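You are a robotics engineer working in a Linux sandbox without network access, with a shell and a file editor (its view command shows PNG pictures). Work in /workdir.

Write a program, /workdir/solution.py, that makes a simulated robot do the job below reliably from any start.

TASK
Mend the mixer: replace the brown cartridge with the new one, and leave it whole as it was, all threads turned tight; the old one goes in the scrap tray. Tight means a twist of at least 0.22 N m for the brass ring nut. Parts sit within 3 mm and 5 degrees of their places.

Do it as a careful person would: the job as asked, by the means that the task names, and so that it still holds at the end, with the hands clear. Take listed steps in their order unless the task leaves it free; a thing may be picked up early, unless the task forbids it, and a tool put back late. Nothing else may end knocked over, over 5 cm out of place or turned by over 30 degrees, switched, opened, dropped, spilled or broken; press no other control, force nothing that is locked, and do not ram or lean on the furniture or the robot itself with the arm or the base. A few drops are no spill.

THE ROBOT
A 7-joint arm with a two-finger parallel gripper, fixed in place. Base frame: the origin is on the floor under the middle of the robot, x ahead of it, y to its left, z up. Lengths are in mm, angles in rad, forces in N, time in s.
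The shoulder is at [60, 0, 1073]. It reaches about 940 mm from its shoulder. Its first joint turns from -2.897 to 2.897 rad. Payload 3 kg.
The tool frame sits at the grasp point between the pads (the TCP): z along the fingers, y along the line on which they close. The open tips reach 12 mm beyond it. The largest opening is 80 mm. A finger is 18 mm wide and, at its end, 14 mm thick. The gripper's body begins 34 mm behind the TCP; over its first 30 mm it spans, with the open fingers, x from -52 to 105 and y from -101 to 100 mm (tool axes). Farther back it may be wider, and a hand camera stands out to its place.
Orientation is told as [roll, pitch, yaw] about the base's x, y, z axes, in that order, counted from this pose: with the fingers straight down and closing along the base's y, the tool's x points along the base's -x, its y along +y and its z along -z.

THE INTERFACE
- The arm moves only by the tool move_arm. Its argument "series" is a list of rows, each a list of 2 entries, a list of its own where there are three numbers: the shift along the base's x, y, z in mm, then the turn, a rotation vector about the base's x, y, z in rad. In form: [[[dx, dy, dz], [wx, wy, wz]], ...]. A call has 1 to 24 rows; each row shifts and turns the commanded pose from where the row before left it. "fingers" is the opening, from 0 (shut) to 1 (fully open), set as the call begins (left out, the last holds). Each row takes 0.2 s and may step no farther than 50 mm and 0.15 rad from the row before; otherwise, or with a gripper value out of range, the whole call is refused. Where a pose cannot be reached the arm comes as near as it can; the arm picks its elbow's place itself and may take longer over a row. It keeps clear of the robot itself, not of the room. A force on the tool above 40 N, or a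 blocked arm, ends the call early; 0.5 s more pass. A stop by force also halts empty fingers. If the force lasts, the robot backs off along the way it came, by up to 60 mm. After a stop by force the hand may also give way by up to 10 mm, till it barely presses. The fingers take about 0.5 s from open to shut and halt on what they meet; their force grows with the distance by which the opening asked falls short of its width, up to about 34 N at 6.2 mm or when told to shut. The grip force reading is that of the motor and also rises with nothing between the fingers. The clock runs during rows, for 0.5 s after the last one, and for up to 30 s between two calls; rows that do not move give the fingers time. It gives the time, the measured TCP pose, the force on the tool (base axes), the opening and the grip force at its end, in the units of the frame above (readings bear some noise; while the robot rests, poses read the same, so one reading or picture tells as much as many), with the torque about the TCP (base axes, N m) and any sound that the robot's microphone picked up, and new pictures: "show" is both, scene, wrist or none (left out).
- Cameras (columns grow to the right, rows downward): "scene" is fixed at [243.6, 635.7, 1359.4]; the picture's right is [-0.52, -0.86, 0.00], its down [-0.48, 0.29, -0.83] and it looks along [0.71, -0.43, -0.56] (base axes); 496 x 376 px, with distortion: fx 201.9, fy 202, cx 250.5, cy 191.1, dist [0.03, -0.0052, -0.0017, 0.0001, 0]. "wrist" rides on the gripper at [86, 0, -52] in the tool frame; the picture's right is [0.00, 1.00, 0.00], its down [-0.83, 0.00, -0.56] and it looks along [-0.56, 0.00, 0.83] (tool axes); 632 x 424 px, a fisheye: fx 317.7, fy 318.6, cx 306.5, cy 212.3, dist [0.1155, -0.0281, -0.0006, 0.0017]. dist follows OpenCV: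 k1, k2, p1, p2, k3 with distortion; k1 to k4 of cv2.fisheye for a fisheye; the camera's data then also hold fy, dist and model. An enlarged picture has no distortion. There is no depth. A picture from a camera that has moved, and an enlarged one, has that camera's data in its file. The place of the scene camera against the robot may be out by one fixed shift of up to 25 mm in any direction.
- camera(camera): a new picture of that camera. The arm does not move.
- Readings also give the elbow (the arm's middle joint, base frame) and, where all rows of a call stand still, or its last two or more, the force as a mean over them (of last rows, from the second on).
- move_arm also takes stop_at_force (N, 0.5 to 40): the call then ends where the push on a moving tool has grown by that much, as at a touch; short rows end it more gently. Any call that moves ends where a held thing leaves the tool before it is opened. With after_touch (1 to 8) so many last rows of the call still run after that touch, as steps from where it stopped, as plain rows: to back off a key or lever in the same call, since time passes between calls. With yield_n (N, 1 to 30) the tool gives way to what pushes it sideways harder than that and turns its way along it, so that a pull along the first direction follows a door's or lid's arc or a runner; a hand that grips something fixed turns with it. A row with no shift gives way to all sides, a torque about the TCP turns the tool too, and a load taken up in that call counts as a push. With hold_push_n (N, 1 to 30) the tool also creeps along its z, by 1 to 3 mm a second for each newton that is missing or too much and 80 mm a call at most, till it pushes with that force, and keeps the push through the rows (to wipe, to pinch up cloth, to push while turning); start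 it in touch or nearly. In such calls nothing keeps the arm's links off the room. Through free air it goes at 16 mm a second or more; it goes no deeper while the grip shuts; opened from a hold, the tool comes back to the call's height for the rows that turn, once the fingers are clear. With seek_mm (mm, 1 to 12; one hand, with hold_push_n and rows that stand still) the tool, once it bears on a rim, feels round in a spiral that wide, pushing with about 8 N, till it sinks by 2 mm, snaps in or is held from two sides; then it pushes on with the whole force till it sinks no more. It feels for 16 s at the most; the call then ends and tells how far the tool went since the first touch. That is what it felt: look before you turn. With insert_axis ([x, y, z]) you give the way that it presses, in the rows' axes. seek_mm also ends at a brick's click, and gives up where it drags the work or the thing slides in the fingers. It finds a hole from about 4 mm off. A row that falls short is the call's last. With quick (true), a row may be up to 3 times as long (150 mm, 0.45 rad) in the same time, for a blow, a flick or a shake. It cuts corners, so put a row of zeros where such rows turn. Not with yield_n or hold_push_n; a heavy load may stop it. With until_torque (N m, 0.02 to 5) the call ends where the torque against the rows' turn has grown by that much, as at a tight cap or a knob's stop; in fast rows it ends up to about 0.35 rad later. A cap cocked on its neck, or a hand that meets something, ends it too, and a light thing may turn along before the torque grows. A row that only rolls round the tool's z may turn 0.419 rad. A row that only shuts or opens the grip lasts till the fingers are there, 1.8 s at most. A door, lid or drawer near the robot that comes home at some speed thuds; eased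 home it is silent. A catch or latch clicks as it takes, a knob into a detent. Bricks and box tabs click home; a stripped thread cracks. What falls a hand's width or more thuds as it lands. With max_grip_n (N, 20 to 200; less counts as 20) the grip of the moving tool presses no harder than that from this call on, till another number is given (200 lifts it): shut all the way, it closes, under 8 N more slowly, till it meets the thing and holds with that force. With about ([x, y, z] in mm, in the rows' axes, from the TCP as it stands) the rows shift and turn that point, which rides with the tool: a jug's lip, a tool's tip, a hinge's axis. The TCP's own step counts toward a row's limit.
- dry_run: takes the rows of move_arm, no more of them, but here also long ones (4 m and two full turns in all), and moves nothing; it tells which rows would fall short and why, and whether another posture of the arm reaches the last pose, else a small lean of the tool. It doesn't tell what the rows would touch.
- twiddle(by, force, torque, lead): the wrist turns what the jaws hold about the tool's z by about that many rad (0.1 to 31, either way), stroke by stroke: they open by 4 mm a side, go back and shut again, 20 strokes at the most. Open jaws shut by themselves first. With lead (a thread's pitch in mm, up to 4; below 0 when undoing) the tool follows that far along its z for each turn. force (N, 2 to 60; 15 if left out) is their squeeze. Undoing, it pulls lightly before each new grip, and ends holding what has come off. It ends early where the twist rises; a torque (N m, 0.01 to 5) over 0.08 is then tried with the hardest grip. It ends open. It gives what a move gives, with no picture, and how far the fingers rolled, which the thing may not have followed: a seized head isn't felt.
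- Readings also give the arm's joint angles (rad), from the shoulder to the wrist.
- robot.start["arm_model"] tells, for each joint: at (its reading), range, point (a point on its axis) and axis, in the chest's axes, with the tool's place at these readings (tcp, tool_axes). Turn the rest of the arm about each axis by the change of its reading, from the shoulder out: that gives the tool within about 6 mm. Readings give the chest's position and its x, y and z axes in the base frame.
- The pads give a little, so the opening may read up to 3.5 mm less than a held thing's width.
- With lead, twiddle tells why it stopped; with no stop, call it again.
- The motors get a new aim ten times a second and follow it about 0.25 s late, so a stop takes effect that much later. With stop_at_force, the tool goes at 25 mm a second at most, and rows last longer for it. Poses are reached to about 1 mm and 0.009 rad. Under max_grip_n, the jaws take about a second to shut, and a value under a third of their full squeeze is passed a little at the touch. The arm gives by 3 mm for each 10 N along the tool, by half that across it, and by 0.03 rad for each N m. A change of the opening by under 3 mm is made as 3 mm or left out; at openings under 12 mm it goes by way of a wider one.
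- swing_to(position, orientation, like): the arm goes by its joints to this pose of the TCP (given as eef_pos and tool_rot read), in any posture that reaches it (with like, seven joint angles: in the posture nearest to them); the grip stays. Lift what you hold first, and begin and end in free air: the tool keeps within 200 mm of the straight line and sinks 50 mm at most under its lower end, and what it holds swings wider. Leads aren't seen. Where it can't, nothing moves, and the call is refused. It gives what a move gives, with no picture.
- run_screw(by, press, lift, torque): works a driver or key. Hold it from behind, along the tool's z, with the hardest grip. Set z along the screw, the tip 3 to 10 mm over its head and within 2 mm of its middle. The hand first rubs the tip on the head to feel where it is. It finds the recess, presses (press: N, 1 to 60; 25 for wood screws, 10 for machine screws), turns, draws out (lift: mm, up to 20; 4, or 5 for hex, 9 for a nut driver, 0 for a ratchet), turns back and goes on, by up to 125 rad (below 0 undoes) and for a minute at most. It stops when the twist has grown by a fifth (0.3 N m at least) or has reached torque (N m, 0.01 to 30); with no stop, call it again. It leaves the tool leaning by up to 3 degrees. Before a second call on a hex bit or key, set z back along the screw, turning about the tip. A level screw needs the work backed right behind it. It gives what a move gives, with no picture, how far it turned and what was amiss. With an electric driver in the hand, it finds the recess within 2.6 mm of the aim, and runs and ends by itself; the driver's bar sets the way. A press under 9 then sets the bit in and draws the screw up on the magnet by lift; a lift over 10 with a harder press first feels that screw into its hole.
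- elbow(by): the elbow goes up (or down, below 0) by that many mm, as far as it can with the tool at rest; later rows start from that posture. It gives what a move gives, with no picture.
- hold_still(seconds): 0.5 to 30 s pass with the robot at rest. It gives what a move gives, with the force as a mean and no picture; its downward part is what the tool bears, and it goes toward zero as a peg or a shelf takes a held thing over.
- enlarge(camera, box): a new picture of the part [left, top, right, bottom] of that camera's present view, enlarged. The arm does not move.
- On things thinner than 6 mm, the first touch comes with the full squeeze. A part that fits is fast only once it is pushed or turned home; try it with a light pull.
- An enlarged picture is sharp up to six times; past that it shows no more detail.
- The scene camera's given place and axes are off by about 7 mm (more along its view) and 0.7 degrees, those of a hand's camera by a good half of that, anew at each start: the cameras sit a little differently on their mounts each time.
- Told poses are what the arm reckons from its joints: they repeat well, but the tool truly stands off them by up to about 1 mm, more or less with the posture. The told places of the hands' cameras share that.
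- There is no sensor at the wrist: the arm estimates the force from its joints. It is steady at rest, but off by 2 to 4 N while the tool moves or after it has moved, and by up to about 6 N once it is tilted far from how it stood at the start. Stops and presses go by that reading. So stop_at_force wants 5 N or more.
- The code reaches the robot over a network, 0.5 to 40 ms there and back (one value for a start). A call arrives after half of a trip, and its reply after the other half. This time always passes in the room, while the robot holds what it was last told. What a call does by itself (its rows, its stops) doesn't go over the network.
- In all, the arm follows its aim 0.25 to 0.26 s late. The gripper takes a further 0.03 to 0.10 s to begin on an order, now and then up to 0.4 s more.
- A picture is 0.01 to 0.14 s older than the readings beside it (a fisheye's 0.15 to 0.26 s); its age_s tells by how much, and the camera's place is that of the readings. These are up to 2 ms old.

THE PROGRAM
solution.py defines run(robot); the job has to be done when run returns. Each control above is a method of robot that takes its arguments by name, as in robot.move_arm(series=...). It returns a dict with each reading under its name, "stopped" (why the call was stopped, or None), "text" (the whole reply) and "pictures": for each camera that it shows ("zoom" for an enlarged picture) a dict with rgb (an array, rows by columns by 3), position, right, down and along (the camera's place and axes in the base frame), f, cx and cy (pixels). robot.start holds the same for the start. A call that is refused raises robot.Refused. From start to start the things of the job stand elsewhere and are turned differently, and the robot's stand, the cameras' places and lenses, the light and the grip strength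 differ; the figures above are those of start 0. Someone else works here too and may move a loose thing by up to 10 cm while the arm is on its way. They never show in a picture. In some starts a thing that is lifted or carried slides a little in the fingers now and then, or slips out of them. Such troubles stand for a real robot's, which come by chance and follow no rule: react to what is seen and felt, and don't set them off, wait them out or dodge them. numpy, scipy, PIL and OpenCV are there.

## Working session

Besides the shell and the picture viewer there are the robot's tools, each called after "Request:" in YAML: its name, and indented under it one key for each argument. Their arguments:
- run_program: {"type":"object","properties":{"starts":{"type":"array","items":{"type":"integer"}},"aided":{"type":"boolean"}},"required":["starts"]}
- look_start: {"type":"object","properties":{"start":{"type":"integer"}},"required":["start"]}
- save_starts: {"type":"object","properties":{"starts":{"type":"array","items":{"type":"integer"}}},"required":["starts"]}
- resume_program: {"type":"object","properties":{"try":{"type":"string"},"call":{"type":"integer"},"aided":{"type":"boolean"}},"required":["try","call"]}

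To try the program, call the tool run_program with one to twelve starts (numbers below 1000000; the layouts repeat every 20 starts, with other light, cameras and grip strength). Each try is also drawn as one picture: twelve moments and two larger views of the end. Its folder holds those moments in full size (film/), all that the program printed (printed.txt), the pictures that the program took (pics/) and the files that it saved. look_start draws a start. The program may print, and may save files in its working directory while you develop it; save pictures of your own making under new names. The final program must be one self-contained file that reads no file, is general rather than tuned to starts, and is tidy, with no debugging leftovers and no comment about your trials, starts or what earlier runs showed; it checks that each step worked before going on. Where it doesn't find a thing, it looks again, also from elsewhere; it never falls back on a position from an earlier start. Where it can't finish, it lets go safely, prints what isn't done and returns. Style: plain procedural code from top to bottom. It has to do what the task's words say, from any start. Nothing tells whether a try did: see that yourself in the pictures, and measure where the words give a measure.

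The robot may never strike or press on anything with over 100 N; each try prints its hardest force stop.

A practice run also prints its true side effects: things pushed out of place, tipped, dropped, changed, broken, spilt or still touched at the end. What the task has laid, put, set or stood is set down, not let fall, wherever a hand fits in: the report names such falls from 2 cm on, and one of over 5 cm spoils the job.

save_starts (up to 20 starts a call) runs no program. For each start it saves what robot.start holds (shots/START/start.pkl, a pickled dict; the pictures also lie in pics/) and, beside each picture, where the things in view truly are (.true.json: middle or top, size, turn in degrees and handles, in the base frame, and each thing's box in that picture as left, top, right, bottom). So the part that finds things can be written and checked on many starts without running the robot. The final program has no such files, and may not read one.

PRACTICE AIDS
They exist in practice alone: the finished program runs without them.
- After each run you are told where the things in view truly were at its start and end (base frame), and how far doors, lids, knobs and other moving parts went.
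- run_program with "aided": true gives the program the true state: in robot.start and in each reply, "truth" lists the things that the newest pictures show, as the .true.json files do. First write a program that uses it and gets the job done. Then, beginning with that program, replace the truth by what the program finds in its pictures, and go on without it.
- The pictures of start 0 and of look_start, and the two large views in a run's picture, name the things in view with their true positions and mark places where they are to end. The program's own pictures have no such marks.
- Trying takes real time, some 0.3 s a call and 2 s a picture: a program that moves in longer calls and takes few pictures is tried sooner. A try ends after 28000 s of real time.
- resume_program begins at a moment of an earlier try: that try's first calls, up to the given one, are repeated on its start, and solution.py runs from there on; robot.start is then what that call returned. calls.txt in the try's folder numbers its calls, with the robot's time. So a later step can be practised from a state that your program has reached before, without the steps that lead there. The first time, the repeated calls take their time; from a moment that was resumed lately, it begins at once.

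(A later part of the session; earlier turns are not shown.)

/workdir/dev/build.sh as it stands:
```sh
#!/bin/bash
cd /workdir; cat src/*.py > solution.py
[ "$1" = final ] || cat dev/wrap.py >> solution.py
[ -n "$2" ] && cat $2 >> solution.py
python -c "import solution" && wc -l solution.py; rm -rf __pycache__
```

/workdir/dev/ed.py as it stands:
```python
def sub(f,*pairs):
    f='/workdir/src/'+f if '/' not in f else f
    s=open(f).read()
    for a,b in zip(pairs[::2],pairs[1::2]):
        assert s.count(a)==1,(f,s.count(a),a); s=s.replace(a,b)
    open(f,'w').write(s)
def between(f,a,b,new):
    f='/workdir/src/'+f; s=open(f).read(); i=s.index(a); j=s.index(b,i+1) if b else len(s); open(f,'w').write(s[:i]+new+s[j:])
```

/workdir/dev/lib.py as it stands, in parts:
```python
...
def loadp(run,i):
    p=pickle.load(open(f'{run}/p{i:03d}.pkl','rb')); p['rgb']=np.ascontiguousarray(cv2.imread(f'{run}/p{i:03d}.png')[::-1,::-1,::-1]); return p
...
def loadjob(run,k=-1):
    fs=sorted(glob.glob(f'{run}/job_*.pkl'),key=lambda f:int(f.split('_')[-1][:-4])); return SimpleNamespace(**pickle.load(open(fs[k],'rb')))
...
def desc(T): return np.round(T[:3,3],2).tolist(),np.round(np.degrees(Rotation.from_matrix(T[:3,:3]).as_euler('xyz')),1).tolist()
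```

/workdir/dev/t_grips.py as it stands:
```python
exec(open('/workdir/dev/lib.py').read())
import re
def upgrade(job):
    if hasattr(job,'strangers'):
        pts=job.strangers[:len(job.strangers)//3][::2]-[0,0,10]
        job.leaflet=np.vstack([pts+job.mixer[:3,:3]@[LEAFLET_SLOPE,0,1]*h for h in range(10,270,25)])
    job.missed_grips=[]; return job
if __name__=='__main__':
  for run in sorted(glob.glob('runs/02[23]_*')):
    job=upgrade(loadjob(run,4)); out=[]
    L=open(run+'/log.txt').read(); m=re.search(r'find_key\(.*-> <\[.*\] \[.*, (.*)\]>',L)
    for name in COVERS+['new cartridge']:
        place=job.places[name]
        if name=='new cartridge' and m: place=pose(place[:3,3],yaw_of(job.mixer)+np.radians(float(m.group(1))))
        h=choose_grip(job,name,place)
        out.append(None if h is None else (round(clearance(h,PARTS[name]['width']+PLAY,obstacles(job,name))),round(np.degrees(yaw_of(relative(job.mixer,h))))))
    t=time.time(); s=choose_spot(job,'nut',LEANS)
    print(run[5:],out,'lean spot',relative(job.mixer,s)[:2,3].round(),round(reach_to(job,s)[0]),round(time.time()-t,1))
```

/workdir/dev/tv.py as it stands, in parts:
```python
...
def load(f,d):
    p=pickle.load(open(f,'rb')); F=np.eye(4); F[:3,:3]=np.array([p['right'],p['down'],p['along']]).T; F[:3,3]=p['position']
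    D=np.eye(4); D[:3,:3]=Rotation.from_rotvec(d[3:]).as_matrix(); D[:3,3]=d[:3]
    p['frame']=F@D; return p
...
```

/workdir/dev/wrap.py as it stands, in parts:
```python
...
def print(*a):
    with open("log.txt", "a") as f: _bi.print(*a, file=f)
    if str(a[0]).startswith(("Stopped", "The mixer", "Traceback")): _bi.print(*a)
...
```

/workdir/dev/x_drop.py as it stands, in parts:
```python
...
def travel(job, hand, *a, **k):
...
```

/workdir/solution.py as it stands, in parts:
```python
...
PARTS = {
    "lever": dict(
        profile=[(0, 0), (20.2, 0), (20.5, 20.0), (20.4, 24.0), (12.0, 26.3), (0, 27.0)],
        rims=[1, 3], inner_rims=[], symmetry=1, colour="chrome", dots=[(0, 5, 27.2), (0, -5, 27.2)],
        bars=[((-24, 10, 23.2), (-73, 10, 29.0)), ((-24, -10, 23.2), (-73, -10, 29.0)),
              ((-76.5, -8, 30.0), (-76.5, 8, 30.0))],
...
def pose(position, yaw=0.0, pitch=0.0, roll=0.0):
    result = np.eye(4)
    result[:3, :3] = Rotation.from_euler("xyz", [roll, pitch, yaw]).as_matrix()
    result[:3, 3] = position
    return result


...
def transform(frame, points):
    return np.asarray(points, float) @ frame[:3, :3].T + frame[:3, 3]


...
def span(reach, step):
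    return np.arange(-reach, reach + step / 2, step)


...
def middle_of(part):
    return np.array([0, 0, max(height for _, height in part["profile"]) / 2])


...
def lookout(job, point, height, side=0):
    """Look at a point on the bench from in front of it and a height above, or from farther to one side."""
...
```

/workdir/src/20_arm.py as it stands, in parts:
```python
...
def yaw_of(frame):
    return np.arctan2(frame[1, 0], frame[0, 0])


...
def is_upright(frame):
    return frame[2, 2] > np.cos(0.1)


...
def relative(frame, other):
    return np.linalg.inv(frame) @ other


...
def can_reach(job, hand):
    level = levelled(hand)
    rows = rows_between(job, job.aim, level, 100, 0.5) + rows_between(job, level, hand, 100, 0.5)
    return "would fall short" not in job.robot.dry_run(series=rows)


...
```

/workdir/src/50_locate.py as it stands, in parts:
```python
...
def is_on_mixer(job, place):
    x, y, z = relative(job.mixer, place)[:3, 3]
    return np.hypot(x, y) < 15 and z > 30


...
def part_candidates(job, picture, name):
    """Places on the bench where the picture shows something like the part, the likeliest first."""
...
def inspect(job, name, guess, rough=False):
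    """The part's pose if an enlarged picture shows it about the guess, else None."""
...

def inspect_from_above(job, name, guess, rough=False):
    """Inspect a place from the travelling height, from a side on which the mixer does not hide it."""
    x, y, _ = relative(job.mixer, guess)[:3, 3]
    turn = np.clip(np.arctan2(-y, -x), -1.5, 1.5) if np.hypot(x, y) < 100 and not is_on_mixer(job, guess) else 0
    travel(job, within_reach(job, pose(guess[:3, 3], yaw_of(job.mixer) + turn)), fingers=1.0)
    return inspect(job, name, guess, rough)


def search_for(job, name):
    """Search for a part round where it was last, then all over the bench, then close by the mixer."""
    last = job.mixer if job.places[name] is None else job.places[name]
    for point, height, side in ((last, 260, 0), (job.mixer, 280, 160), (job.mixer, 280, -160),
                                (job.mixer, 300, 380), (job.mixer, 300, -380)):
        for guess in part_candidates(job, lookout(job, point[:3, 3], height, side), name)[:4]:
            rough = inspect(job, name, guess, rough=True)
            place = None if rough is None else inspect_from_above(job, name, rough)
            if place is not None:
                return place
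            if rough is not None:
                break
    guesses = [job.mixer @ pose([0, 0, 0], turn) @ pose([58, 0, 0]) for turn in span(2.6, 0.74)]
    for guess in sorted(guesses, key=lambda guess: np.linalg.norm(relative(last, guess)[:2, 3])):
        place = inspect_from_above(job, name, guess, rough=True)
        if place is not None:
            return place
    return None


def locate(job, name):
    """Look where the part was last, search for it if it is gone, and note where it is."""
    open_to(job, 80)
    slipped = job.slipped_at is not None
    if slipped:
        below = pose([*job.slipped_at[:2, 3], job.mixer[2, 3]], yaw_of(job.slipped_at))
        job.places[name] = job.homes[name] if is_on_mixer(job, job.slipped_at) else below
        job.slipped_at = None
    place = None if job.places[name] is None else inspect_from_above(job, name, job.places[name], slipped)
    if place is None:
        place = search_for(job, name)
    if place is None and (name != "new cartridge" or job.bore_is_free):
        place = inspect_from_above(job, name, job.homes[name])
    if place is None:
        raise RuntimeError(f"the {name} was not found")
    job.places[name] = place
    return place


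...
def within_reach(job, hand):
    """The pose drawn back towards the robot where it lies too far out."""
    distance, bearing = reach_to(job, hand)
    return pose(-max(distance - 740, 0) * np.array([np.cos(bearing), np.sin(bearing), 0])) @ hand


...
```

```bash
cd /workdir && cat > dev/t_inspect.py <<'E'
exec(open("/workdir/dev/t_map.py").read().rsplit("\nif __name__",1)[0])
N={"lever": "chrome lever", "dome": "chrome dome", "ring": "red limit ring", "nut": "brass ring nut","old cartridge": "brown cartridge", "new cartridge": "cartridge"}
_fit=fit_part; REC=[]
def fit_part(*a):
    r=_fit(*a); REC.append(r); return r
for run in sorted(sum((glob.glob(a) for a in sys.argv[1:]),[])):
    job=upgrade(loadjob(run,0)); L=open(run+'/log.txt').read()
    for f in pickle.load(open(run+'/fits.pkl','rb')):
        if f['spread'][0] not in (50,0.3): continue
        m=re.search(r'\n  inspect\(([a-z ]+), .*\[#%d '%f['id'],L)
        if not m: continue
        name=m.group(1); p=loadp(run,f['id']); rough=f['spread'][0]==50 and (f['search'] is None or f['search'][:,0].max()>12)
        look=lambda *a: p; REC.clear(); t=time.time()
        r=inspect(job,name,f['guess'],rough)
        was='None' not in m.group(0)
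        same=r is not None and np.linalg.norm(r[:3,3]-f['place'][:3,3])<0.7 and is_upright(r) and (name!='lever' or abs(yaw_of(relative(r,f['place'])))<0.02)
        if not(same and was and len(REC)==1):
            print(run[-2:],f['id'],name,'mixer' if f['spread'][0]==0.3 else 'rough' if rough else 'bench','old',was,round(f['match'],2),'| new',[round(float(x[1]),2) for x in REC],'same' if same else r is not None and desc(relative(job.mixer,r)),round(time.time()-t,1),flush=True)
E
(OMP_NUM_THREADS=1 python dev/t_inspect.py 'runs/022_*' 'runs/023_start2*' > /tmp/a.txt 2>&1 & OMP_NUM_THREADS=1 python dev/t_inspect.py 'runs/023_start3*' > /tmp/b.txt 2>&1; wait); cat /tmp/a.txt /tmp/b.txt
```

```text
20 120 nut bench old False 0.0 | new [0.0, 0.0, 0.0, 0.0, 0.0, 0.01] False 1.9
20 144 old cartridge bench old True 0.56 | new [0.56, 0.2, 0.57, 0.25] same 2.5
20 215 nut bench old False 0.0 | new [0.0, 0.0, 0.01, 0.0, 0.0, 0.01] False 2.0
20 218 nut rough old False 0.48 | new [0.48, 0.64] ([-143.87, 536.12, 16.7], [180.0, 0.0, 0.0]) 0.7
20 219 nut rough old False 0.27 | new [0.27, 0.27, 0.31, 0.29, 0.29, 0.34] False 3.8
20 222 nut rough old False 0.43 | new [0.43, 0.58, 0.24, 0.45, 0.58, 0.29] ([-144.26, 536.49, 16.7], [180.0, 0.0, 0.0]) 4.0
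20 223 nut rough old False 0.42 | new [0.42, 0.57, 0.2, 0.45, 0.58, 0.26] ([-144.22, 537.02, 16.7], [180.0, 0.0, 0.0]) 4.2
20 224 nut rough old False 0.3 | new [0.33, 0.27, 0.3, 0.36, 0.37, 0.33] False 3.9
20 227 nut rough old False 0.31 | new [0.32, 0.26, 0.33, 0.37, 0.4, 0.35] False 4.2
20 230 nut rough old True 0.46 | new [0.46, 0.59, 0.2, 0.47, 0.6, 0.27] ([-143.9, 536.27, 16.7], [180.0, 0.0, 0.0]) 4.1
20 232 nut bench old False 0.47 | new [0.47, 0.65] ([-143.95, 535.68, 16.7], [180.0, 0.0, 0.0]) 0.5
20 236 nut rough old False 0.35 | new [0.35, 0.27, 0.19, 0.41, 0.34, 0.26] False 4.1
20 238 nut mixer old False 0.26 | new [0.26, 0.51] False 1.1
21 137 old cartridge bench old True 0.5 | new [0.5, 0.21, 0.52, 0.32] same 2.5
21 300 lever bench old True 0.59 | new [0.59, 0.44, 0.26, 0.27, 0.61, 0.47, 0.31, 0.32] same 5.8
21 323 lever mixer old True 0.47 | new [0.47, 0.47] same 1.6
22 137 old cartridge bench old True 0.51 | new [0.51, 0.21, 0.47, 0.25] same 2.6
22 316 lever mixer old True 0.51 | new [0.52, 0.52] same 1.7
23 138 old cartridge bench old True 0.51 | new [0.51, 0.16, 0.46, 0.19] same 2.5
23 324 lever bench old True 0.59 | new [0.59, 0.42, 0.25, 0.25, 0.61, 0.44, 0.28, 0.33] same 5.6
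23 346 lever mixer old True 0.55 | new [0.55, 0.55] same 1.5
24 56 dome bench old False 0.03 | new [0.03, 0.04, 0.14, 0.11, 0.06, 0.05, 0.14, 0.15] False 4.8
24 145 old cartridge bench old True 0.56 | new [0.56, 0.2, 0.58, 0.31] same 2.6
24 295 dome bench old False 0.03 | new [0.03, 0.03, 0.1, 0.15, 0.02, 0.06, 0.1, 0.17] False 5.2
24 298 dome rough old False 0.29 | new [0.29, 0.62] ([20.27, 216.14, 31.85], [180.0, 0.0, 0.0]) 0.7
24 299 dome rough old False 0.29 | new [0.29, 0.61] ([20.51, 216.22, 31.85], [180.0, 0.0, 0.0]) 0.8
24 300 dome rough old False 0.28 | new [0.28, 0.59, 0.26, 0.24, 0.49, 0.68, 0.27, 0.42] ([20.0, 216.19, 32.55], [-179.9, -0.6, -0.0]) 6.3
24 301 dome rough old False 0.04 | new [0.04, 0.05, 0.15, 0.16, 0.07, 0.06, 0.58, 0.25] ([-202.8, 404.65, 29.71], [86.1, 0.2, -90.0]) 5.6
24 304 dome rough old False 0.32 | new [0.32, 0.6] ([20.59, 216.7, 31.85], [180.0, 0.0, 0.0]) 0.5
24 305 dome rough old False 0.31 | new [0.31, 0.6, 0.27, 0.29, 0.4, 0.69, 0.3, 0.46] ([19.85, 216.37, 32.98], [-179.8, -0.6, -0.0]) 6.8
24 306 dome rough old False 0.05 | new [0.05, 0.03, 0.14, 0.18, 0.06, 0.05, 0.57, 0.23] False 5.8
24 307 dome rough old False 0.05 | new [0.05, 0.06, 0.15, 0.16, 0.07, 0.07, 0.56, 0.34] ([-203.15, 396.81, 25.58], [86.3, 0.2, -90.0]) 6.1
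24 310 dome rough old False 0.19 | new [0.19, 0.49, 0.19, 0.24, 0.34, 0.54, 0.38, 0.31] ([20.49, 217.77, 31.85], [180.0, 0.0, 0.0]) 7.2
24 311 dome rough old False 0.05 | new [0.05, 0.05, 0.14, 0.07, 0.09, 0.07, 0.62, 0.09] ([-202.91, 172.96, 29.36], [86.1, 0.1, -90.0]) 6.6
24 312 dome rough old False 0.09 | new [0.08, 0.09, 0.3, 0.27, 0.11, 0.12, 0.3, 0.72] ([-57.68, 14.2, 49.39], [123.4, 0.0, -5.9]) 6.3
24 313 dome rough old False 0.1 | new [0.14, 0.14, 0.43, 0.2, 0.18, 0.17, 0.42, 0.27] ([10.67, -23.13, 33.55], [90.0, 0.0, -144.1]) 6.7
24 316 dome rough old False 0.31 | new [0.31, 0.57, 0.24, 0.24, 0.42, 0.66, 0.31, 0.41] ([20.27, 216.47, 32.66], [179.7, -0.5, 0.0]) 7.7
24 317 dome rough old False 0.09 | new [0.09, 0.1, 0.28, 0.13, 0.13, 0.15, 0.3, 0.19] False 6.6
24 320 dome rough old False 0.14 | new [0.14, 0.11, 0.22, 0.25, 0.18, 0.23, 0.31, 0.49] False 6.5
24 321 dome rough old False 0.08 | new [0.08, 0.09, 0.19, 0.12, 0.3, 0.18, 0.46, 0.49] ([-230.34, 17.25, 45.09], [138.4, 0.4, 0.7]) 6.5
24 322 dome rough old False 0.1 | new [0.1, 0.09, 0.22, 0.14, 0.26, 0.39, 0.45, 0.6] ([-230.26, -14.9, 45.62], [136.1, -5.0, -5.1]) 6.7
24 323 dome rough old False 0.04 | new [0.04, 0.04, 0.27, 0.38, 0.07, 0.07, 0.45, 0.54] ([-139.32, -233.95, 32.11], [115.6, -0.0, -14.9]) 5.6
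24 325 dome mixer old False 0.26 | new [0.26, 0.39] False 1.1
25 137 old cartridge bench old True 0.57 | new [0.57, 0.25, 0.61, 0.29] same 2.6
25 330 lever mixer old True 0.59 | new [0.59, 0.59] same 1.8
26 137 old cartridge bench old True 0.58 | new [0.58, 0.21, 0.58, 0.25] same 2.5
26 321 lever mixer old True 0.59 | new [0.59, 0.59] same 1.7
27 138 old cartridge bench old True 0.59 | new [0.59, 0.2, 0.6, 0.2] same 2.6
28 137 old cartridge bench old True 0.56 | new [0.56, 0.18, 0.53, 0.21] same 2.7
28 363 lever mixer old True 0.59 | new [0.59, 0.6] same 1.7
29 137 old cartridge bench old True 0.56 | new [0.56, 0.22, 0.56, 0.3] same 2.6
29 300 dome bench old False 0.02 | new [0.02, 0.02, 0.04, 0.14, 0.02, 0.03, 0.03, 0.14] False 4.1
30 436 lever mixer old True 0.6 | new [0.6, 0.6] same 1.7
31 137 old cartridge bench old True 0.53 | new [0.53, 0.19, 0.5, 0.32] same 2.7
31 360 lever mixer old True 0.59 | new [0.59, 0.59] same 1.7
32 149 old cartridge bench old True 0.46 | new [0.46, 0.15, 0.47, 0.16] same 2.3
32 319 lever bench old True 0.59 | new [0.59, 0.45, 0.28, 0.24, 0.6, 0.47, 0.3, 0.29] same 5.8
32 342 lever mixer old True 0.54 | new [0.54, 0.55] same 1.6
33 66 ring bench old False 0.05 | new [0.05, 0.14, 0.05, 0.19] False 1.6
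33 140 old cartridge bench old True 0.59 | new [0.59, 0.21, 0.6, 0.22] same 2.8
34 139 old cartridge bench old True 0.56 | new [0.56, 0.2, 0.53, 0.3] same 2.7
34 335 lever mixer old True 0.56 | new [0.56, 0.57] same 1.5
35 137 old cartridge bench old True 0.57 | new [0.57, 0.2, 0.51, 0.21] same 2.4
35 155 new cartridge bench old False 0.0 | new [0.0, 0.0, 0.0, 0.18] False 1.5
35 387 lever mixer old True 0.6 | new [0.63] ([-0.09, -0.12, 108.06], [0.1, -0.2, -1.3]) 0.7
36 152 old cartridge bench old True 0.54 | new [0.54, 0.22, 0.55, 0.32] same 2.3
36 298 dome bench old False 0.0 | new [0.0, 0.0, 0.01, 0.02, 0.0, 0.0, 0.02, 0.02] False 3.5
36 353 lever mixer old True 0.55 | new [0.55, 0.55] same 1.6
37 138 old cartridge bench old True 0.54 | new [0.54, 0.21, 0.49, 0.31] same 2.7
37 351 lever mixer old True 0.56 | new [0.56, 0.56] same 1.6
38 138 old cartridge bench old True 0.56 | new [0.56, 0.19, 0.57, 0.24] same 2.5
38 320 lever mixer old True 0.59 | new [0.59, 0.59] same 1.8
39 137 old cartridge bench old True 0.6 | new [0.6, 0.21, 0.6, 0.25] same 2.8
```

```bash
cd /workdir && cat > /tmp/e6.py <<'E'
import sys; sys.path.insert(0,'/workdir/dev')
from ed import *
between('50_locate.py','def inspect_from_above(','def locate(','''def inspect_from_above(job, name, guess, rough=False):
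    """Inspect a place from a side on which the mixer does not hide it; a fallen part must show alike from another."""
    x, y, _ = relative(job.mixer, guess)[:3, 3]
    heading = yaw_of(job.mixer)
    if np.hypot(x, y) < 100 and not is_on_mixer(job, guess):
        heading += np.clip(np.arctan2(-y, -x), -1.5, 1.5)
    travel(job, within_reach(job, pose(guess[:3, 3], heading)), fingers=1.0)
    place = inspect(job, name, guess, rough)
    if place is None or is_upright(place):
        return place
    for turn in (1.1, -1.1):
        travel(job, within_reach(job, pose(place[:3, 3], heading + turn)))
        again = inspect(job, name, guess if is_on_mixer(job, guess) else place)
        if again is None:
            continue
        change, middle = relative(place, again), middle_of(PARTS[name])
        if is_upright(again) or change[2, 2] > 0.97 and np.linalg.norm(transform(change, middle) - middle) < 6:
            return again
    return None


def likely_places(job, name):
    """Where a lost part may be: what shows of its colour near its last place and all over the bench, then by the mixer."""
    last = job.mixer if job.places[name] is None else job.places[name]
    for point, height, side in ((last, 260, 0), (job.mixer, 280, 160), (job.mixer, 280, -160),
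                                (job.mixer, 300, 380), (job.mixer, 300, -380)):
        yield from part_candidates(job, lookout(job, point[:3, 3], height, side), name)[:3]
    around = [job.mixer @ pose([0, 0, 0], turn) @ pose([58, 0, 0]) for turn in span(2.6, 0.74)]
    yield from sorted(around, key=lambda guess: np.linalg.norm(guess[:2, 3] - last[:2, 3]))


def search_for(job, name):
    tried = []
    for guess in likely_places(job, name):
        if all(np.linalg.norm(guess[:2, 3] - other[:2, 3]) > 12 for other in tried):
            tried.append(guess)
            place = inspect_from_above(job, name, guess, rough=True)
            if place is not None:
                return place
    return None


''')
E
python /tmp/e6.py; dev/build.sh dev dev/x_drop.py; tail -5 solution.py; sed -i 's/^def run(robot):\n    try: _run/&/' solution.py; grep -n "^def run\|^_travel0" solution.py
```

```text
1301 solution.py
            move(job, job.aim, still=3, fingers=1.0); move(job, levelled(job.aim)); move(job, mid, fingers=0.0, still=3)
            job.slipped_at = mid
            print("  EVENT", _D["n"], "DROP left the tool", job.load, _fmt(mid), f"lean {lean:.2f}")
            return False
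    return _travel0(job, hand, *a, **k)
1169:def run(robot):
1268:def run(robot):
1279:_travel0 = travel
```

Request:
run_program:
  starts: [43,44,45,46]
  aided: true

```text
start 43: the program ran to its end; ended at 1144 s after 574 calls; force stops 4, the hardest at 40 N; side effects: none; picture: runs/027_start43/film.png
truly, at the start (base frame, mm): cartridge middle [379.0, 354.0, 774.0], turned 153.0 degrees; chrome dome middle [549.0, 337.0, 830.0], turned -45.0 degrees; chrome lever middle [530.0, 318.0, 864.0], turned -45.0 degrees; scrap tray top [701.0, 146.0, 744.0], turned -63.0 degrees
truly, at the end (base frame, mm): cartridge middle [551.0, 338.0, 832.0], turned -45.0 degrees; red limit ring middle [550.0, 337.0, 837.0], turned 22.0 degrees; brass ring nut middle [549.0, 337.0, 824.0], turned 22.0 degrees; chrome dome middle [549.0, 337.0, 830.0], turned -80.0 degrees; chrome lever middle [425.0, 323.0, 753.0], turned -129.0 degrees; brown cartridge middle [701.0, 146.0, 778.0], turned -78.0 degrees; scrap tray top [701.0, 146.0, 744.0], turned -63.0 degrees; tap leaflet middle [760.0, 474.0, 873.0], turned -41.0 degrees; scrap tray middle [701.0, 146.0, 753.0], turned -63.0 degrees
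Stopped because the lever does not go home. Not done: put on the lever.

start 44: the program ran to its end; ended at 1420 s after 716 calls; force stops 3, the hardest at 84 N; side effects: mixer worn was dropped, not set down; picture: runs/027_start44/film.png
truly, at the start (base frame, mm): cartridge middle [355.0, 514.0, 774.0], turned 137.0 degrees; chrome dome middle [549.0, 408.0, 830.0], turned -45.0 degrees; chrome lever middle [530.0, 388.0, 864.0], turned -45.0 degrees; scrap tray top [592.0, 220.0, 744.0], turned -59.0 degrees; scrap tray middle [592.0, 220.0, 753.0], turned -59.0 degrees; tap leaflet middle [763.0, 459.0, 873.0], turned -54.0 degrees
truly, at the end (base frame, mm): cartridge middle [551.0, 410.0, 832.0], turned -45.0 degrees; red limit ring middle [549.0, 408.0, 837.0], turned -135.0 degrees; brass ring nut middle [549.0, 408.0, 824.0], turned -50.0 degrees; chrome dome middle [549.0, 408.0, 830.0], turned -45.0 degrees; chrome lever middle [518.0, 483.0, 755.0], turned 153.0 degrees; tap leaflet middle [764.0, 459.0, 873.0], turned -54.0 degrees; scrap tray middle [593.0, 219.0, 753.0], turned -58.0 degrees
Stopped because the lever does not go home. Not done: put on the lever.

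start 45: the program ran to its end; ended at 390 s after 111 calls; force stops 0; side effects: mixer lever on the floor; picture: runs/027_start45/film.png
truly, at the start (base frame, mm): cartridge middle [470.0, 498.0, 774.0], turned -85.0 degrees; chrome dome middle [620.0, 408.0, 830.0], turned -45.0 degrees; chrome lever middle [600.0, 388.0, 864.0], turned -45.0 degrees; scrap tray top [755.0, 311.0, 744.0], turned -75.0 degrees
truly, at the end (base frame, mm): cartridge middle [470.0, 498.0, 774.0], turned -85.0 degrees; red limit ring middle [620.0, 408.0, 837.0], turned -45.0 degrees; brass ring nut middle [620.0, 408.0, 824.0], turned -45.0 degrees; chrome dome middle [620.0, 408.0, 830.0], turned -45.0 degrees; chrome lever middle [109.0, 449.0, 16.0], turned 5.0 degrees; brown cartridge middle [621.0, 409.0, 832.0], turned -45.0 degrees; scrap tray top [755.0, 311.0, 744.0], turned -75.0 degrees; scrap tray middle [755.0, 311.0, 753.0], turned -75.0 degrees; tap leaflet middle [737.0, 621.0, 873.0], turned -43.0 degrees
Stopped because the lever was not found. Not done: take off the lever, take off the dome, take off the ring, take off the nut, scrap the old cartridge, put on the new cartridge, put on the nut, put on the ring, put on the dome, put on the lever.

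start 46: the program ran to its end; ended at 586 s after 304 calls; force stops 4, the hardest at 48 N; side effects: mixer worn was dropped, not set down; picture: runs/027_start46/film.png
truly, at the start (base frame, mm): cartridge middle [437.0, 560.0, 774.0], turned 28.0 degrees; chrome dome middle [549.0, 408.0, 830.0], turned -45.0 degrees; chrome lever middle [530.0, 388.0, 864.0], turned -45.0 degrees; scrap tray top [619.0, 257.0, 744.0], turned -24.0 degrees; scrap tray middle [619.0, 257.0, 753.0], turned -24.0 degrees
truly, at the end (base frame, mm): cartridge middle [437.0, 560.0, 774.0], turned 28.0 degrees; red limit ring middle [742.0, 193.0, 745.0], turned -45.0 degrees; brass ring nut middle [323.0, 635.0, 748.0], turned -90.0 degrees; chrome dome middle [335.0, 533.0, 756.0], turned -45.0 degrees; chrome lever middle [382.0, 445.0, 756.0], turned -45.0 degrees; brown cartridge middle [519.0, 333.0, 774.0], turned 172.0 degrees; scrap tray top [620.0, 257.0, 744.0], turned -24.0 degrees; scrap tray middle [620.0, 257.0, 753.0], turned -24.0 degrees; tap leaflet middle [698.0, 608.0, 873.0], turned -52.0 degrees
Stopped because the old cartridge is not in the tray. Not done: scrap the old cartridge, put on the new cartridge, put on the nut, put on the ring, put on the dome, put on the lever.
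```

```bash
cd /workdir; cat > dev/hl.sh <<'E'
#!/bin/bash
# high-level log without the routine lines
grep -v "^      #\|^    fit\|^    share\|^    adjust\|^      world\|^END\|pose_in_hand\|tray_in\|find_tray\|part_candidates\|can_reach.*True" $1/log.txt | sed 's/ cpu [0-9.]*\]/]/; s/\.0\b//g' | cut -c1-${2:-200}
E
chmod +x dev/hl.sh; dev/hl.sh runs/027_start43 | awk '/EVENT|set_right|choose_leaning|locate|=====|dry/' 
```

```text
===== survey bench
  locate(new cartridge) -> <[-107.4, 132.2, 0] [0, 0, 0]> TRUE [-107.4, 132.7, 0.3] yaw -162 tilt 0 [#35]
===== take_off lever
===== take_off dome
  EVENT 60 DROP left the tool dome <[0, 217.9, 165] [0, 0, 0]> lean 0.86
  locate(dome) -> <[-5, 245.8, 0.3] [-0, 0.1, -0]> TRUE [-4.9, 246.1, 0.3] yaw -79 tilt 0 [#63]
===== take_off ring
  locate(ring) -> <[0.1, 0, 92] [-0.1, 0.2, 0]> TRUE [-0.6, 0, 92.3] yaw 0 tilt 0 [#66]
===== take_off nut
===== scrap old cartridge
  locate(old cartridge) -> <[-29, -242.1, 4] [0, 0, -32.2]> TRUE [-29.4, -241.7, 4.3] yaw -33 tilt 0 [#152]
===== put_on new cartridge
  locate(new cartridge) -> <[-107.2, 132.1, 0] [0, 0, 0]> TRUE [-107.4, 132.7, 0.3] yaw -162 tilt 0 [#155]
  locate(new cartridge) -> <[0.3, -0.1, 58.6] [-0, 0.1, -0]> TRUE [-0, -0.7, 58.3] yaw 0 tilt 0 [#192]
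===== put_on nut
  locate(nut) -> <[96.8, 271.8, 0] [0, 0, 0]> TRUE [96.9, 271.6, 0.3] yaw 73 tilt 0 [#195]
  locate(nut) -> <[0.2, 0.3, 76.2] [0.5, 0.1, 0]> TRUE [-0.6, 0, 76.3] yaw 67 tilt 0 [#291]
===== put_on ring
  locate(ring) -> <[-126.7, -144.1, 0] [0, 0, 22.2]> TRUE [-127.1, -143.6, 0.3] yaw 0 tilt 0 [#294]
  EVENT 307 DROP left the tool ring <[-103.5, -117.8, 165] [0, 0, -0.3]> lean 1.10
  locate(ring) -> <[-172.8, -267.6, 0] [0, 0, -3.2]> TRUE [-173.1, -267.3, 0.3] yaw 64 tilt 0 [#314]
  locate(ring) -> <[0.2, -0.2, 92] [-0.1, 0.2, -0.4]> TRUE [0.1, -0.7, 92.3] yaw 67 tilt 0 [#330]
===== put_on dome
  locate(dome) -> <[-4.6, 245.7, 0] [0, 0, -0]> TRUE [-4.9, 246.1, 0.3] yaw -79 tilt 0 [#333]
  EVENT 346 DROP left the tool dome <[-3.5, 183.4, 165] [0, 0, -33.8]> lean 1.39
  locate(dome) -> <[-103.6, 85.2, 26.5] [90, 0, 82.2]> TRUE [-87.6, 82.7, -9.7] yaw -8 tilt 90 [#355]
  choose_leaning_grip(dome, <[-103.6, 85.2, 26.5] [90, 0, 82.2]>) -> <[-86.8, 82.9, 26.5] [0, -0.1, -5.6]> [#356]
  set_right(dome) -> None [#367]
  locate(dome) -> <[-41.9, 320.2, 26.5] [90, 0, -158.3]> TRUE [-47.4, 335.2, -9.7] yaw 112 tilt 90 [#372]
  choose_leaning_grip(dome, <[-41.9, 320.2, 26.5] [90, 0, -158.3]>) -> <[-48.2, 336, 26.5] [0, -35, -67.5]> [#373]
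  set_right(dome) -> None [#387]
  locate(dome) -> <[-64.2, 239.6, 0] [0, 0, 14.2]> TRUE [-64.3, 240.4, 0.3] yaw -33 tilt 0 [#391]
  locate(dome) -> <[0.3, 0, 74.1] [0.1, 0.1, 0]> TRUE [-0.6, 0, 74.3] yaw -35 tilt 0 [#413]
===== put_on lever
  locate(lever) -> <[67.1, 178.9, 7.1] [-1.4, -17.5, 5.6]> TRUE [65.5, 179.3, -22.7] yaw 8 tilt 24 [#428]
  choose_leaning_grip(lever, <[67.1, 178.9, 7.1] [-1.4, -17.5, 5.6]>) -> <[65.3, 178.9, 15] [-0, -0.1, 5.6]> [#429]
  set_right(lever) -> None [#441]
  locate(lever) -> <[47.1, 194.7, 0] [0, 0, 99.3]> TRUE [46.7, 194.8, 0.3] yaw 100 tilt 0 [#445]
  EVENT 458 DROP left the tool lever <[34.4, 142.3, 165] [0, 0, 59.2]> lean 1.53
  locate(lever) -> <[-100.3, 106.5, 27] [180, 2.3, 95.8]> TRUE [-95.3, 49.6, -4.7] yaw -84 tilt 177 [#467]
  choose_leaning_grip(lever, <[-100.3, 106.5, 27] [180, 2.3, 95.8]>) -> <[-100.3, 106.3, 21] [0, 52.1, -174.2]> [#468]
  set_right(lever) -> None [#474]
  locate(lever) -> <[-100.5, 106.8, 27] [180, 2.3, 95.6]> TRUE [-95.3, 49.6, -4.7] yaw -84 tilt 177 [#481]
  choose_leaning_grip(lever, <[-100.5, 106.8, 27] [180, 2.3, 95.6]>) -> <[-100.5, 106.5, 21] [-0, -35, 5.6]> [#482]
  EVENT 486 stopped in row 9: the force on the tool passed its limit at 40 N (the  <[-100.3, 106.4, 26.5] [-0.2, -35, 5.6]>
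  set_right(lever) -> None [#488]
  locate(lever) -> <[-100.4, 106.6, 27] [180, 2.3, 95.6]> TRUE [-95.3, 49.6, -4.7] yaw -84 tilt 177 [#494]
  choose_leaning_grip(lever, <[-100.4, 106.6, 27] [180, 2.3, 95.6]>) -> <[-100.4, 106.3, 21] [0, -35, 5.6]> [#495]
  EVENT 499 stopped in row 9: the force on the tool passed its limit at 40 N (the  <[-101.2, 105.3, 26.6] [0.2, -35.1, 5.6]>
  set_right(lever) -> None [#501]
  locate(lever) -> <[-100.6, 106.8, 27] [180, 2.3, 95.6]> TRUE [-95.3, 49.6, -4.7] yaw -84 tilt 177 [#507]
  choose_leaning_grip(lever, <[-100.6, 106.8, 27] [180, 2.3, 95.6]>) -> <[-100.5, 106.5, 21] [-0, -35, 5.6]> [#508]
  EVENT 512 stopped in row 9: the force on the tool passed its limit at 40 N (the  <[-100.6, 106.1, 25.6] [-0.5, -35.1, 5.3]>
  set_right(lever) -> None [#514]
  locate(lever) -> <[-100.5, 107, 27] [180, 2.3, 95.6]> TRUE [-95.3, 49.6, -4.7] yaw -84 tilt 177 [#520]
  choose_leaning_grip(lever, <[-100.5, 107, 27] [180, 2.3, 95.6]>) -> <[-100.4, 106.7, 21] [-0, -35, 5.6]> [#521]
  set_right(lever) -> None [#527]
  locate(lever) -> <[-100.5, 106.7, 27] [180, 2.3, 95.6]> TRUE [-95.3, 49.6, -4.7] yaw -84 tilt 177 [#533]
  choose_leaning_grip(lever, <[-100.5, 106.7, 27] [180, 2.3, 95.6]>) -> <[-100.5, 106.5, 21] [-0, -35, 5.6]> [#534]
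  set_right(lever) -> None [#540]
  locate(lever) -> <[-100.7, 107, 26.3] [178.3, 3.6, 96.2]> TRUE [-95.3, 49.6, -4.7] yaw -84 tilt 177 [#546]
  choose_leaning_grip(lever, <[-100.7, 107, 26.3] [178.3, 3.6, 96.2]>) -> <[-100.5, 106.6, 20.3] [-0, -35, 6.2]> [#547]
  EVENT 551 stopped in row 8: the force on the tool passed its limit at 40 N (the  <[-99.9, 106.7, 27.4] [-0.1, -34.9, 6]>
  set_right(lever) -> None [#553]
  locate(lever) -> <[-100.6, 106.5, 27] [180, 2.3, 95.6]> TRUE [-95.3, 49.6, -4.7] yaw -84 tilt 177 [#559]
  choose_leaning_grip(lever, <[-100.6, 106.5, 27] [180, 2.3, 95.6]>) -> <[-100.6, 106.3, 21] [-0, -35, 5.6]> [#560]
  set_right(lever) -> None [#566]
  locate(lever) -> <[-100.6, 106.7, 27] [180, 2.3, 95.6]> TRUE [-95.3, 49.6, -4.7] yaw -84 tilt 177 [#572]
```

```bash
cd /workdir && for s in 44 45 46; do echo "######## $s"; dev/hl.sh runs/027_start$s 170 | awk '/EVENT|choose_leaning|locate|=====|dry/' | sed 's/^ *//; s/choose_leaning_grip([^>]*>)/LEAN/'; done
```

```text
######## 44
===== survey bench
locate(new cartridge) -> <[-61.2, 212.2, 0] [0, 0, 0]> TRUE [-60.7, 212.7, -0.1] yaw -178 tilt 0 [#37]
===== take_off lever
===== take_off dome
===== take_off ring
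locate(ring) -> <[0.1, 0.2, 91.9] [-0.2, 0.1, -0]> TRUE [-0.2, 0.4, 91.9] yaw -0 tilt 0 [#64]
EVENT 77 DROP left the tool ring <[-71.6, 71.6, 165] [0, 0, -0]> lean 1.57
locate(ring) -> <[-70.7, 49.4, 0] [0, 0, -4]> TRUE [-70.8, 50, -0.1] yaw -94 tilt 180 [#80]
===== take_off nut
EVENT 131 DROP left the tool nut <[-55.6, 205, 165] [0, 0, 68.7]> lean 1.15
locate(nut) -> <[-41.7, 142.1, 16.7] [180, 0, 0]> [#140]
LEAN -> <[-41.7, 142.1, 14] [-0, -0.1, 89.9]> [#141]
locate(nut) -> <[-96.4, 512.8, 16.7] [180, 0, 40.2]> TRUE [-96.6, 513.2, -0.1] yaw 173 tilt 180 [#157]
LEAN -> <[-96.4, 512.8, 16.4] [0, -35, 39.3]> [#158]
locate(nut) -> <[-98.6, 511.2, 24] [90, 0, 40.7]> TRUE [-93, 504, -9.1] yaw -49 tilt 90 [#178]
LEAN -> <[-88.1, 499.1, 24] [0, -35, 129.3]> [#179]
locate(nut) -> <[-78.9, 416.9, 0] [0, 0, 32.9]> TRUE [-79.7, 417, -0.1] yaw -6 tilt 0 [#197]
===== scrap old cartridge
EVENT 210 DROP left the tool old cartridge <[-139.3, -148.3, 165] [0, 0, 0]> lean 1.21
locate(old cartridge) -> <[-78.6, -196.5, 4] [0, 0, 0]> TRUE [-77.5, -196.1, 3.9] yaw -113 tilt 0 [#218]
locate(old cartridge) -> <[-103.3, -166.3, 4] [0, 0, -112.8]> TRUE [-103, -165, 3.9] yaw -113 tilt 0 [#243]
===== put_on new cartridge
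locate(new cartridge) -> <[-61.2, 214.1, 0] [0, 0, 0]> TRUE [-61.4, 214.8, -0.1] yaw -178 tilt 0 [#246]
EVENT 266 DROP left the tool new cartridge <[-47.7, 165.6, 165] [0, 0, -86.9]> lean 1.33
locate(new cartridge) -> <[-42.3, 182.6, 17.6] [90, 0, 9]> TRUE [-37.3, 146.8, -7.1] yaw 99 tilt 90 [#271]
LEAN -> <[-38.6, 158.9, 17.6] [0, -0.1, 95.6]> [#272]
locate(new cartridge) -> <[-150.8, 263.4, 17.6] [90, 0, 23.3]> TRUE [-136.5, 229.7, -6.1] yaw 113 tilt 90 [#288]
LEAN -> <[-141.3, 241.3, 17.6] [0, -35, 112.4]> [#289]
locate(new cartridge) -> <[-0.3, 145.1, 0] [0, 0, 7.7]> TRUE [0.2, 145.7, -0.1] yaw 131 tilt 0 [#307]
locate(new cartridge) -> <[0.2, 0.1, 58.4] [-0.1, 0.1, -0]> TRUE [1.2, 0.4, 57.9] yaw -0 tilt 0 [#344]
===== put_on nut
locate(nut) -> <[-78.8, 417, 0] [0, 0, 32.9]> TRUE [-79.7, 417, -0.1] yaw -6 tilt 0 [#347]
locate(nut) -> <[-0, -0, 76.1] [0.2, 0.1, 0]> TRUE [-0.2, 0.4, 75.9] yaw -5 tilt 0 [#439]
===== put_on ring
locate(ring) -> <[-70.8, 49.2, 0] [0, 0, -4.1]> TRUE [-70.8, 50, -0.1] yaw -94 tilt 180 [#442]
LEAN -> <[-70.8, 49.2, 18.1] [0, 52.1, 134.9]> [#443]
EVENT 446 stopped in row 7: the force on the tool passed its limit at 40 N (the  <[-70.6, 48.6, 61.8] [0.1, 52.1, 135]>
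locate(ring) -> <[-71, 49.3, 0] [0, 0, -4]> TRUE [-70.8, 50, -0.1] yaw -94 tilt 180 [#454]
LEAN -> <[-71, 49.3, 18.1] [-0, 52.1, 95.6]> [#455]
locate(ring) -> <[-70.7, 49.2, 0] [0, 0, -3.9]> TRUE [-70.8, 50, -0.1] yaw -94 tilt 180 [#465]
LEAN -> <[-70.7, 49.2, 18.1] [0, 52.1, 157.4]> [#466]
EVENT 470 stopped in row 6: the force on the tool passed its limit at 84 N (the  <[-71.3, 49.3, 69] [0.5, 52.1, 157.8]>
locate(ring) -> <[-70.8, 49.1, 0] [0, 0, 18.5]> TRUE [-70.8, 50, -0.1] yaw -94 tilt 180 [#478]
LEAN -> <[-70.8, 49.1, 14.5] [-0, -0.1, -0.1]> [#479]
EVENT 481 stopped in row 6: the force on the tool passed its limit at 52 N (the  <[-71.4, 48, 66.7] [-0.1, 0.4, -0.2]>
locate(ring) -> <[-70.9, 49.2, 0] [0, 0, -4]> TRUE [-70.8, 50, -0.1] yaw -94 tilt 180 [#487]
LEAN -> <[-70.9, 49.2, 18.1] [0, 52.1, 73.1]> [#488]
locate(ring) -> <[-0.1, 144.6, 0] [0, 0, 19.8]> TRUE [-0, 144.7, -0.1] yaw -70 tilt 180 [#506]
locate(ring) -> <[0.2, 0.3, 92.4] [-0.1, -0.1, -0.2]> TRUE [-0.2, 0.4, 91.9] yaw -90 tilt 180 [#522]
===== put_on dome
locate(dome) -> <[-0.3, 351.9, 0] [0, 0, 0]> TRUE [-0.5, 351.8, -0.1] yaw -0 tilt 0 [#525]
locate(dome) -> <[-0, 0.2, 74.1] [-0, 0, -0]> TRUE [-0.2, 0.4, 73.9] yaw -0 tilt 0 [#547]
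===== put_on lever
locate(lever) -> <[-16.3, -303.8, 0] [0, 0, -0.8]> TRUE [-16, -303.6, -0.1] yaw -0 tilt 0 [#550]
EVENT 563 DROP left the tool lever <[-7.1, -131.4, 165] [0, 0, -0.8]> lean 1.12
locate(lever) -> <[-123.8, 156.2, 27] [180, 2.3, -160.2]> TRUE [-70.3, 174.9, -5.1] yaw 20 tilt 177 [#572]
LEAN -> <[-123.5, 156.2, 21] [0, -35, -70.2]> [#573]
locate(lever) -> <[-123.8, 156.4, 27] [180, 2.3, -160.2]> TRUE [-70.3, 176.3, -5.1] yaw 20 tilt 177 [#585]
LEAN -> <[-123.5, 156.5, 21] [-0, -35, -70.2]> [#586]
locate(lever) -> <[-123.7, 156.5, 27] [180, 2.3, -160.3]> TRUE [-69.6, 175.6, -5.1] yaw 20 tilt 177 [#598]
LEAN -> <[-123.5, 156.6, 21] [0, -35, -70.3]> [#599]
locate(lever) -> <[-123.2, 156.8, 27] [-180, 2.3, -160.3]> TRUE [-69.6, 175.6, -5.1] yaw 20 tilt 177 [#611]
LEAN -> <[-123, 156.8, 21] [0, -35, -70.3]> [#612]
locate(lever) -> <[8.8, 308.7, 20.3] [90, -8, 20.1]> TRUE [-10.2, 311.5, -11.1] yaw 88 tilt 87 [#637]
LEAN -> <[10.8, 303, 20.3] [0, -35, 106.8]> [#638]
locate(lever) -> <[59.8, 83.4, 25.6] [-179.4, 4.6, 19.8]> TRUE [4.1, 66.6, -6.1] yaw -162 tilt 174 [#662]
LEAN -> <[59.3, 83.3, 19.6] [0, -35, -70.2]> [#663]
locate(lever) -> <[59.3, 85.1, 25.6] [178.6, 4.7, 15.4]> TRUE [4.1, 66.6, -6.1] yaw -162 tilt 174 [#675]
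LEAN -> <[58.9, 84.8, 19.6] [0, -35, 105.4]> [#676]
locate(lever) -> <[59.3, 85.1, 25.8] [178.5, 4.6, 15.2]> TRUE [4.1, 66.6, -6.1] yaw -162 tilt 174 [#688]
LEAN -> <[58.9, 84.8, 19.8] [0, -35, 105.2]> [#689]
locate(lever) -> <[59.3, 85, 25.7] [178.6, 4.6, 15.3]> TRUE [4.1, 66.6, -6.1] yaw -162 tilt 174 [#701]
LEAN -> <[58.9, 84.7, 19.8] [-0, -35, 105.3]> [#702]
locate(lever) -> <[59.3, 84.8, 25.7] [178.5, 4.6, 15.3]> TRUE [4.1, 66.6, -6.1] yaw -162 tilt 174 [#714]
######## 45
===== survey bench
locate(new cartridge) -> <[-43.5, 170.2, 0] [0, 0, -0]> TRUE [-44, 170.4, 0.6] yaw -40 tilt 0 [#37]
===== take_off lever
EVENT 50 DROP left the tool lever <[-74.2, -252.3, 165] [0, 0, -0]> lean 1.37
######## 46
===== survey bench
locate(new cartridge) -> <[27.5, 185.3, 0] [0, 0, -0]> TRUE [27.6, 185.6, 0.1] yaw 73 tilt 0 [#37]
===== take_off lever
===== take_off dome
===== take_off ring
locate(ring) -> <[0.2, 0.3, 92.2] [-0.2, 0.1, -0.1]> TRUE [-0.1, 0.3, 92.1] yaw 0 tilt 0 [#64]
===== take_off nut
===== scrap old cartridge
EVENT 139 DROP left the tool old cartridge <[-82.7, -120.2, 165] [0, 0, -0]> lean 1.54
locate(old cartridge) -> <[-73.1, -30.4, 0] [0, 0, -0]> TRUE [-73.1, -30.7, 0.1] yaw -143 tilt 0 [#149]
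LEAN -> <[-73.1, -30.4, 24] [0, 52.1, -112.4]> [#156]
EVENT 159 stopped in row 6: the force on the tool passed its limit at 42 N (the  <[-73, -29.9, 72.4] [-0.7, 52.2, -112.5]>
locate(old cartridge) -> <[-73.4, -30.2, 0] [0, 0, -0]> TRUE [-73.1, -30.7, 0.1] yaw -143 tilt 0 [#166]
LEAN -> <[-73.4, -30.2, 24] [-0, 52.1, -179.9]> [#173]
locate(old cartridge) -> <[-73.3, -30.2, 0] [0, 0, -0]> TRUE [-73.1, -30.7, 0.1] yaw -143 tilt 0 [#183]
LEAN -> <[-73.3, -30.2, 24] [-0, 52.1, -89.9]> [#190]
locate(old cartridge) -> <[-73.2, -30, 0] [0, 0, -0]> TRUE [-73.1, -30.7, 0.1] yaw -143 tilt 0 [#200]
LEAN -> <[-73.2, -30, 24] [-0, 52.1, -67.4]> [#207]
locate(old cartridge) -> <[-72.9, -30.2, 0] [0, 0, -0]> TRUE [-73.1, -30.7, 0.1] yaw -143 tilt 0 [#217]
LEAN -> <[-72.9, -30.2, 24] [-0, 52.1, 157.6]> [#224]
locate(old cartridge) -> <[-73.4, -30.4, 0] [0, 0, -0]> TRUE [-73.1, -30.7, 0.1] yaw -143 tilt 0 [#234]
LEAN -> <[-73.4, -30.4, 24] [0, 52.1, 135.1]> [#241]
locate(old cartridge) -> <[-73.2, -30.2, 0] [0, 0, -0]> TRUE [-73.1, -30.7, 0.1] yaw -143 tilt 0 [#251]
LEAN -> <[-73.2, -30.2, 24] [0, 52.1, 45.1]> [#258]
EVENT 261 stopped in row 5: the force on the tool passed its limit at 48 N (the  <[-73.6, -30.1, 97.2] [0.2, 51.8, 45.4]>
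locate(old cartridge) -> <[-73.2, -30.1, 0] [0, 0, -0]> TRUE [-73.1, -30.7, 0.1] yaw -143 tilt 0 [#268]
LEAN -> <[-73.2, -30.1, 24] [-0, 52.1, 22.6]> [#275]
EVENT 278 stopped in row 5: the force on the tool passed its limit at 40 N (the  <[-72.9, -30.6, 97.2] [-0.1, 51.7, 22.7]>
locate(old cartridge) -> <[-73.2, -30, 0] [0, 0, -0]> TRUE [-73.1, -30.7, 0.1] yaw -143 tilt 0 [#285]
LEAN -> <[-73.2, -30, 24] [-0, 52.1, -11.2]> [#292]
EVENT 295 stopped in row 7: the force on the tool passed its limit at 40 N (the  <[-74, -30.1, 70.4] [0.3, 52.5, -10.6]>
locate(old cartridge) -> <[-73.2, -30.1, 0] [0, 0, -0]> TRUE [-73.1, -30.7, 0.1] yaw -143 tilt 0 [#302]
```

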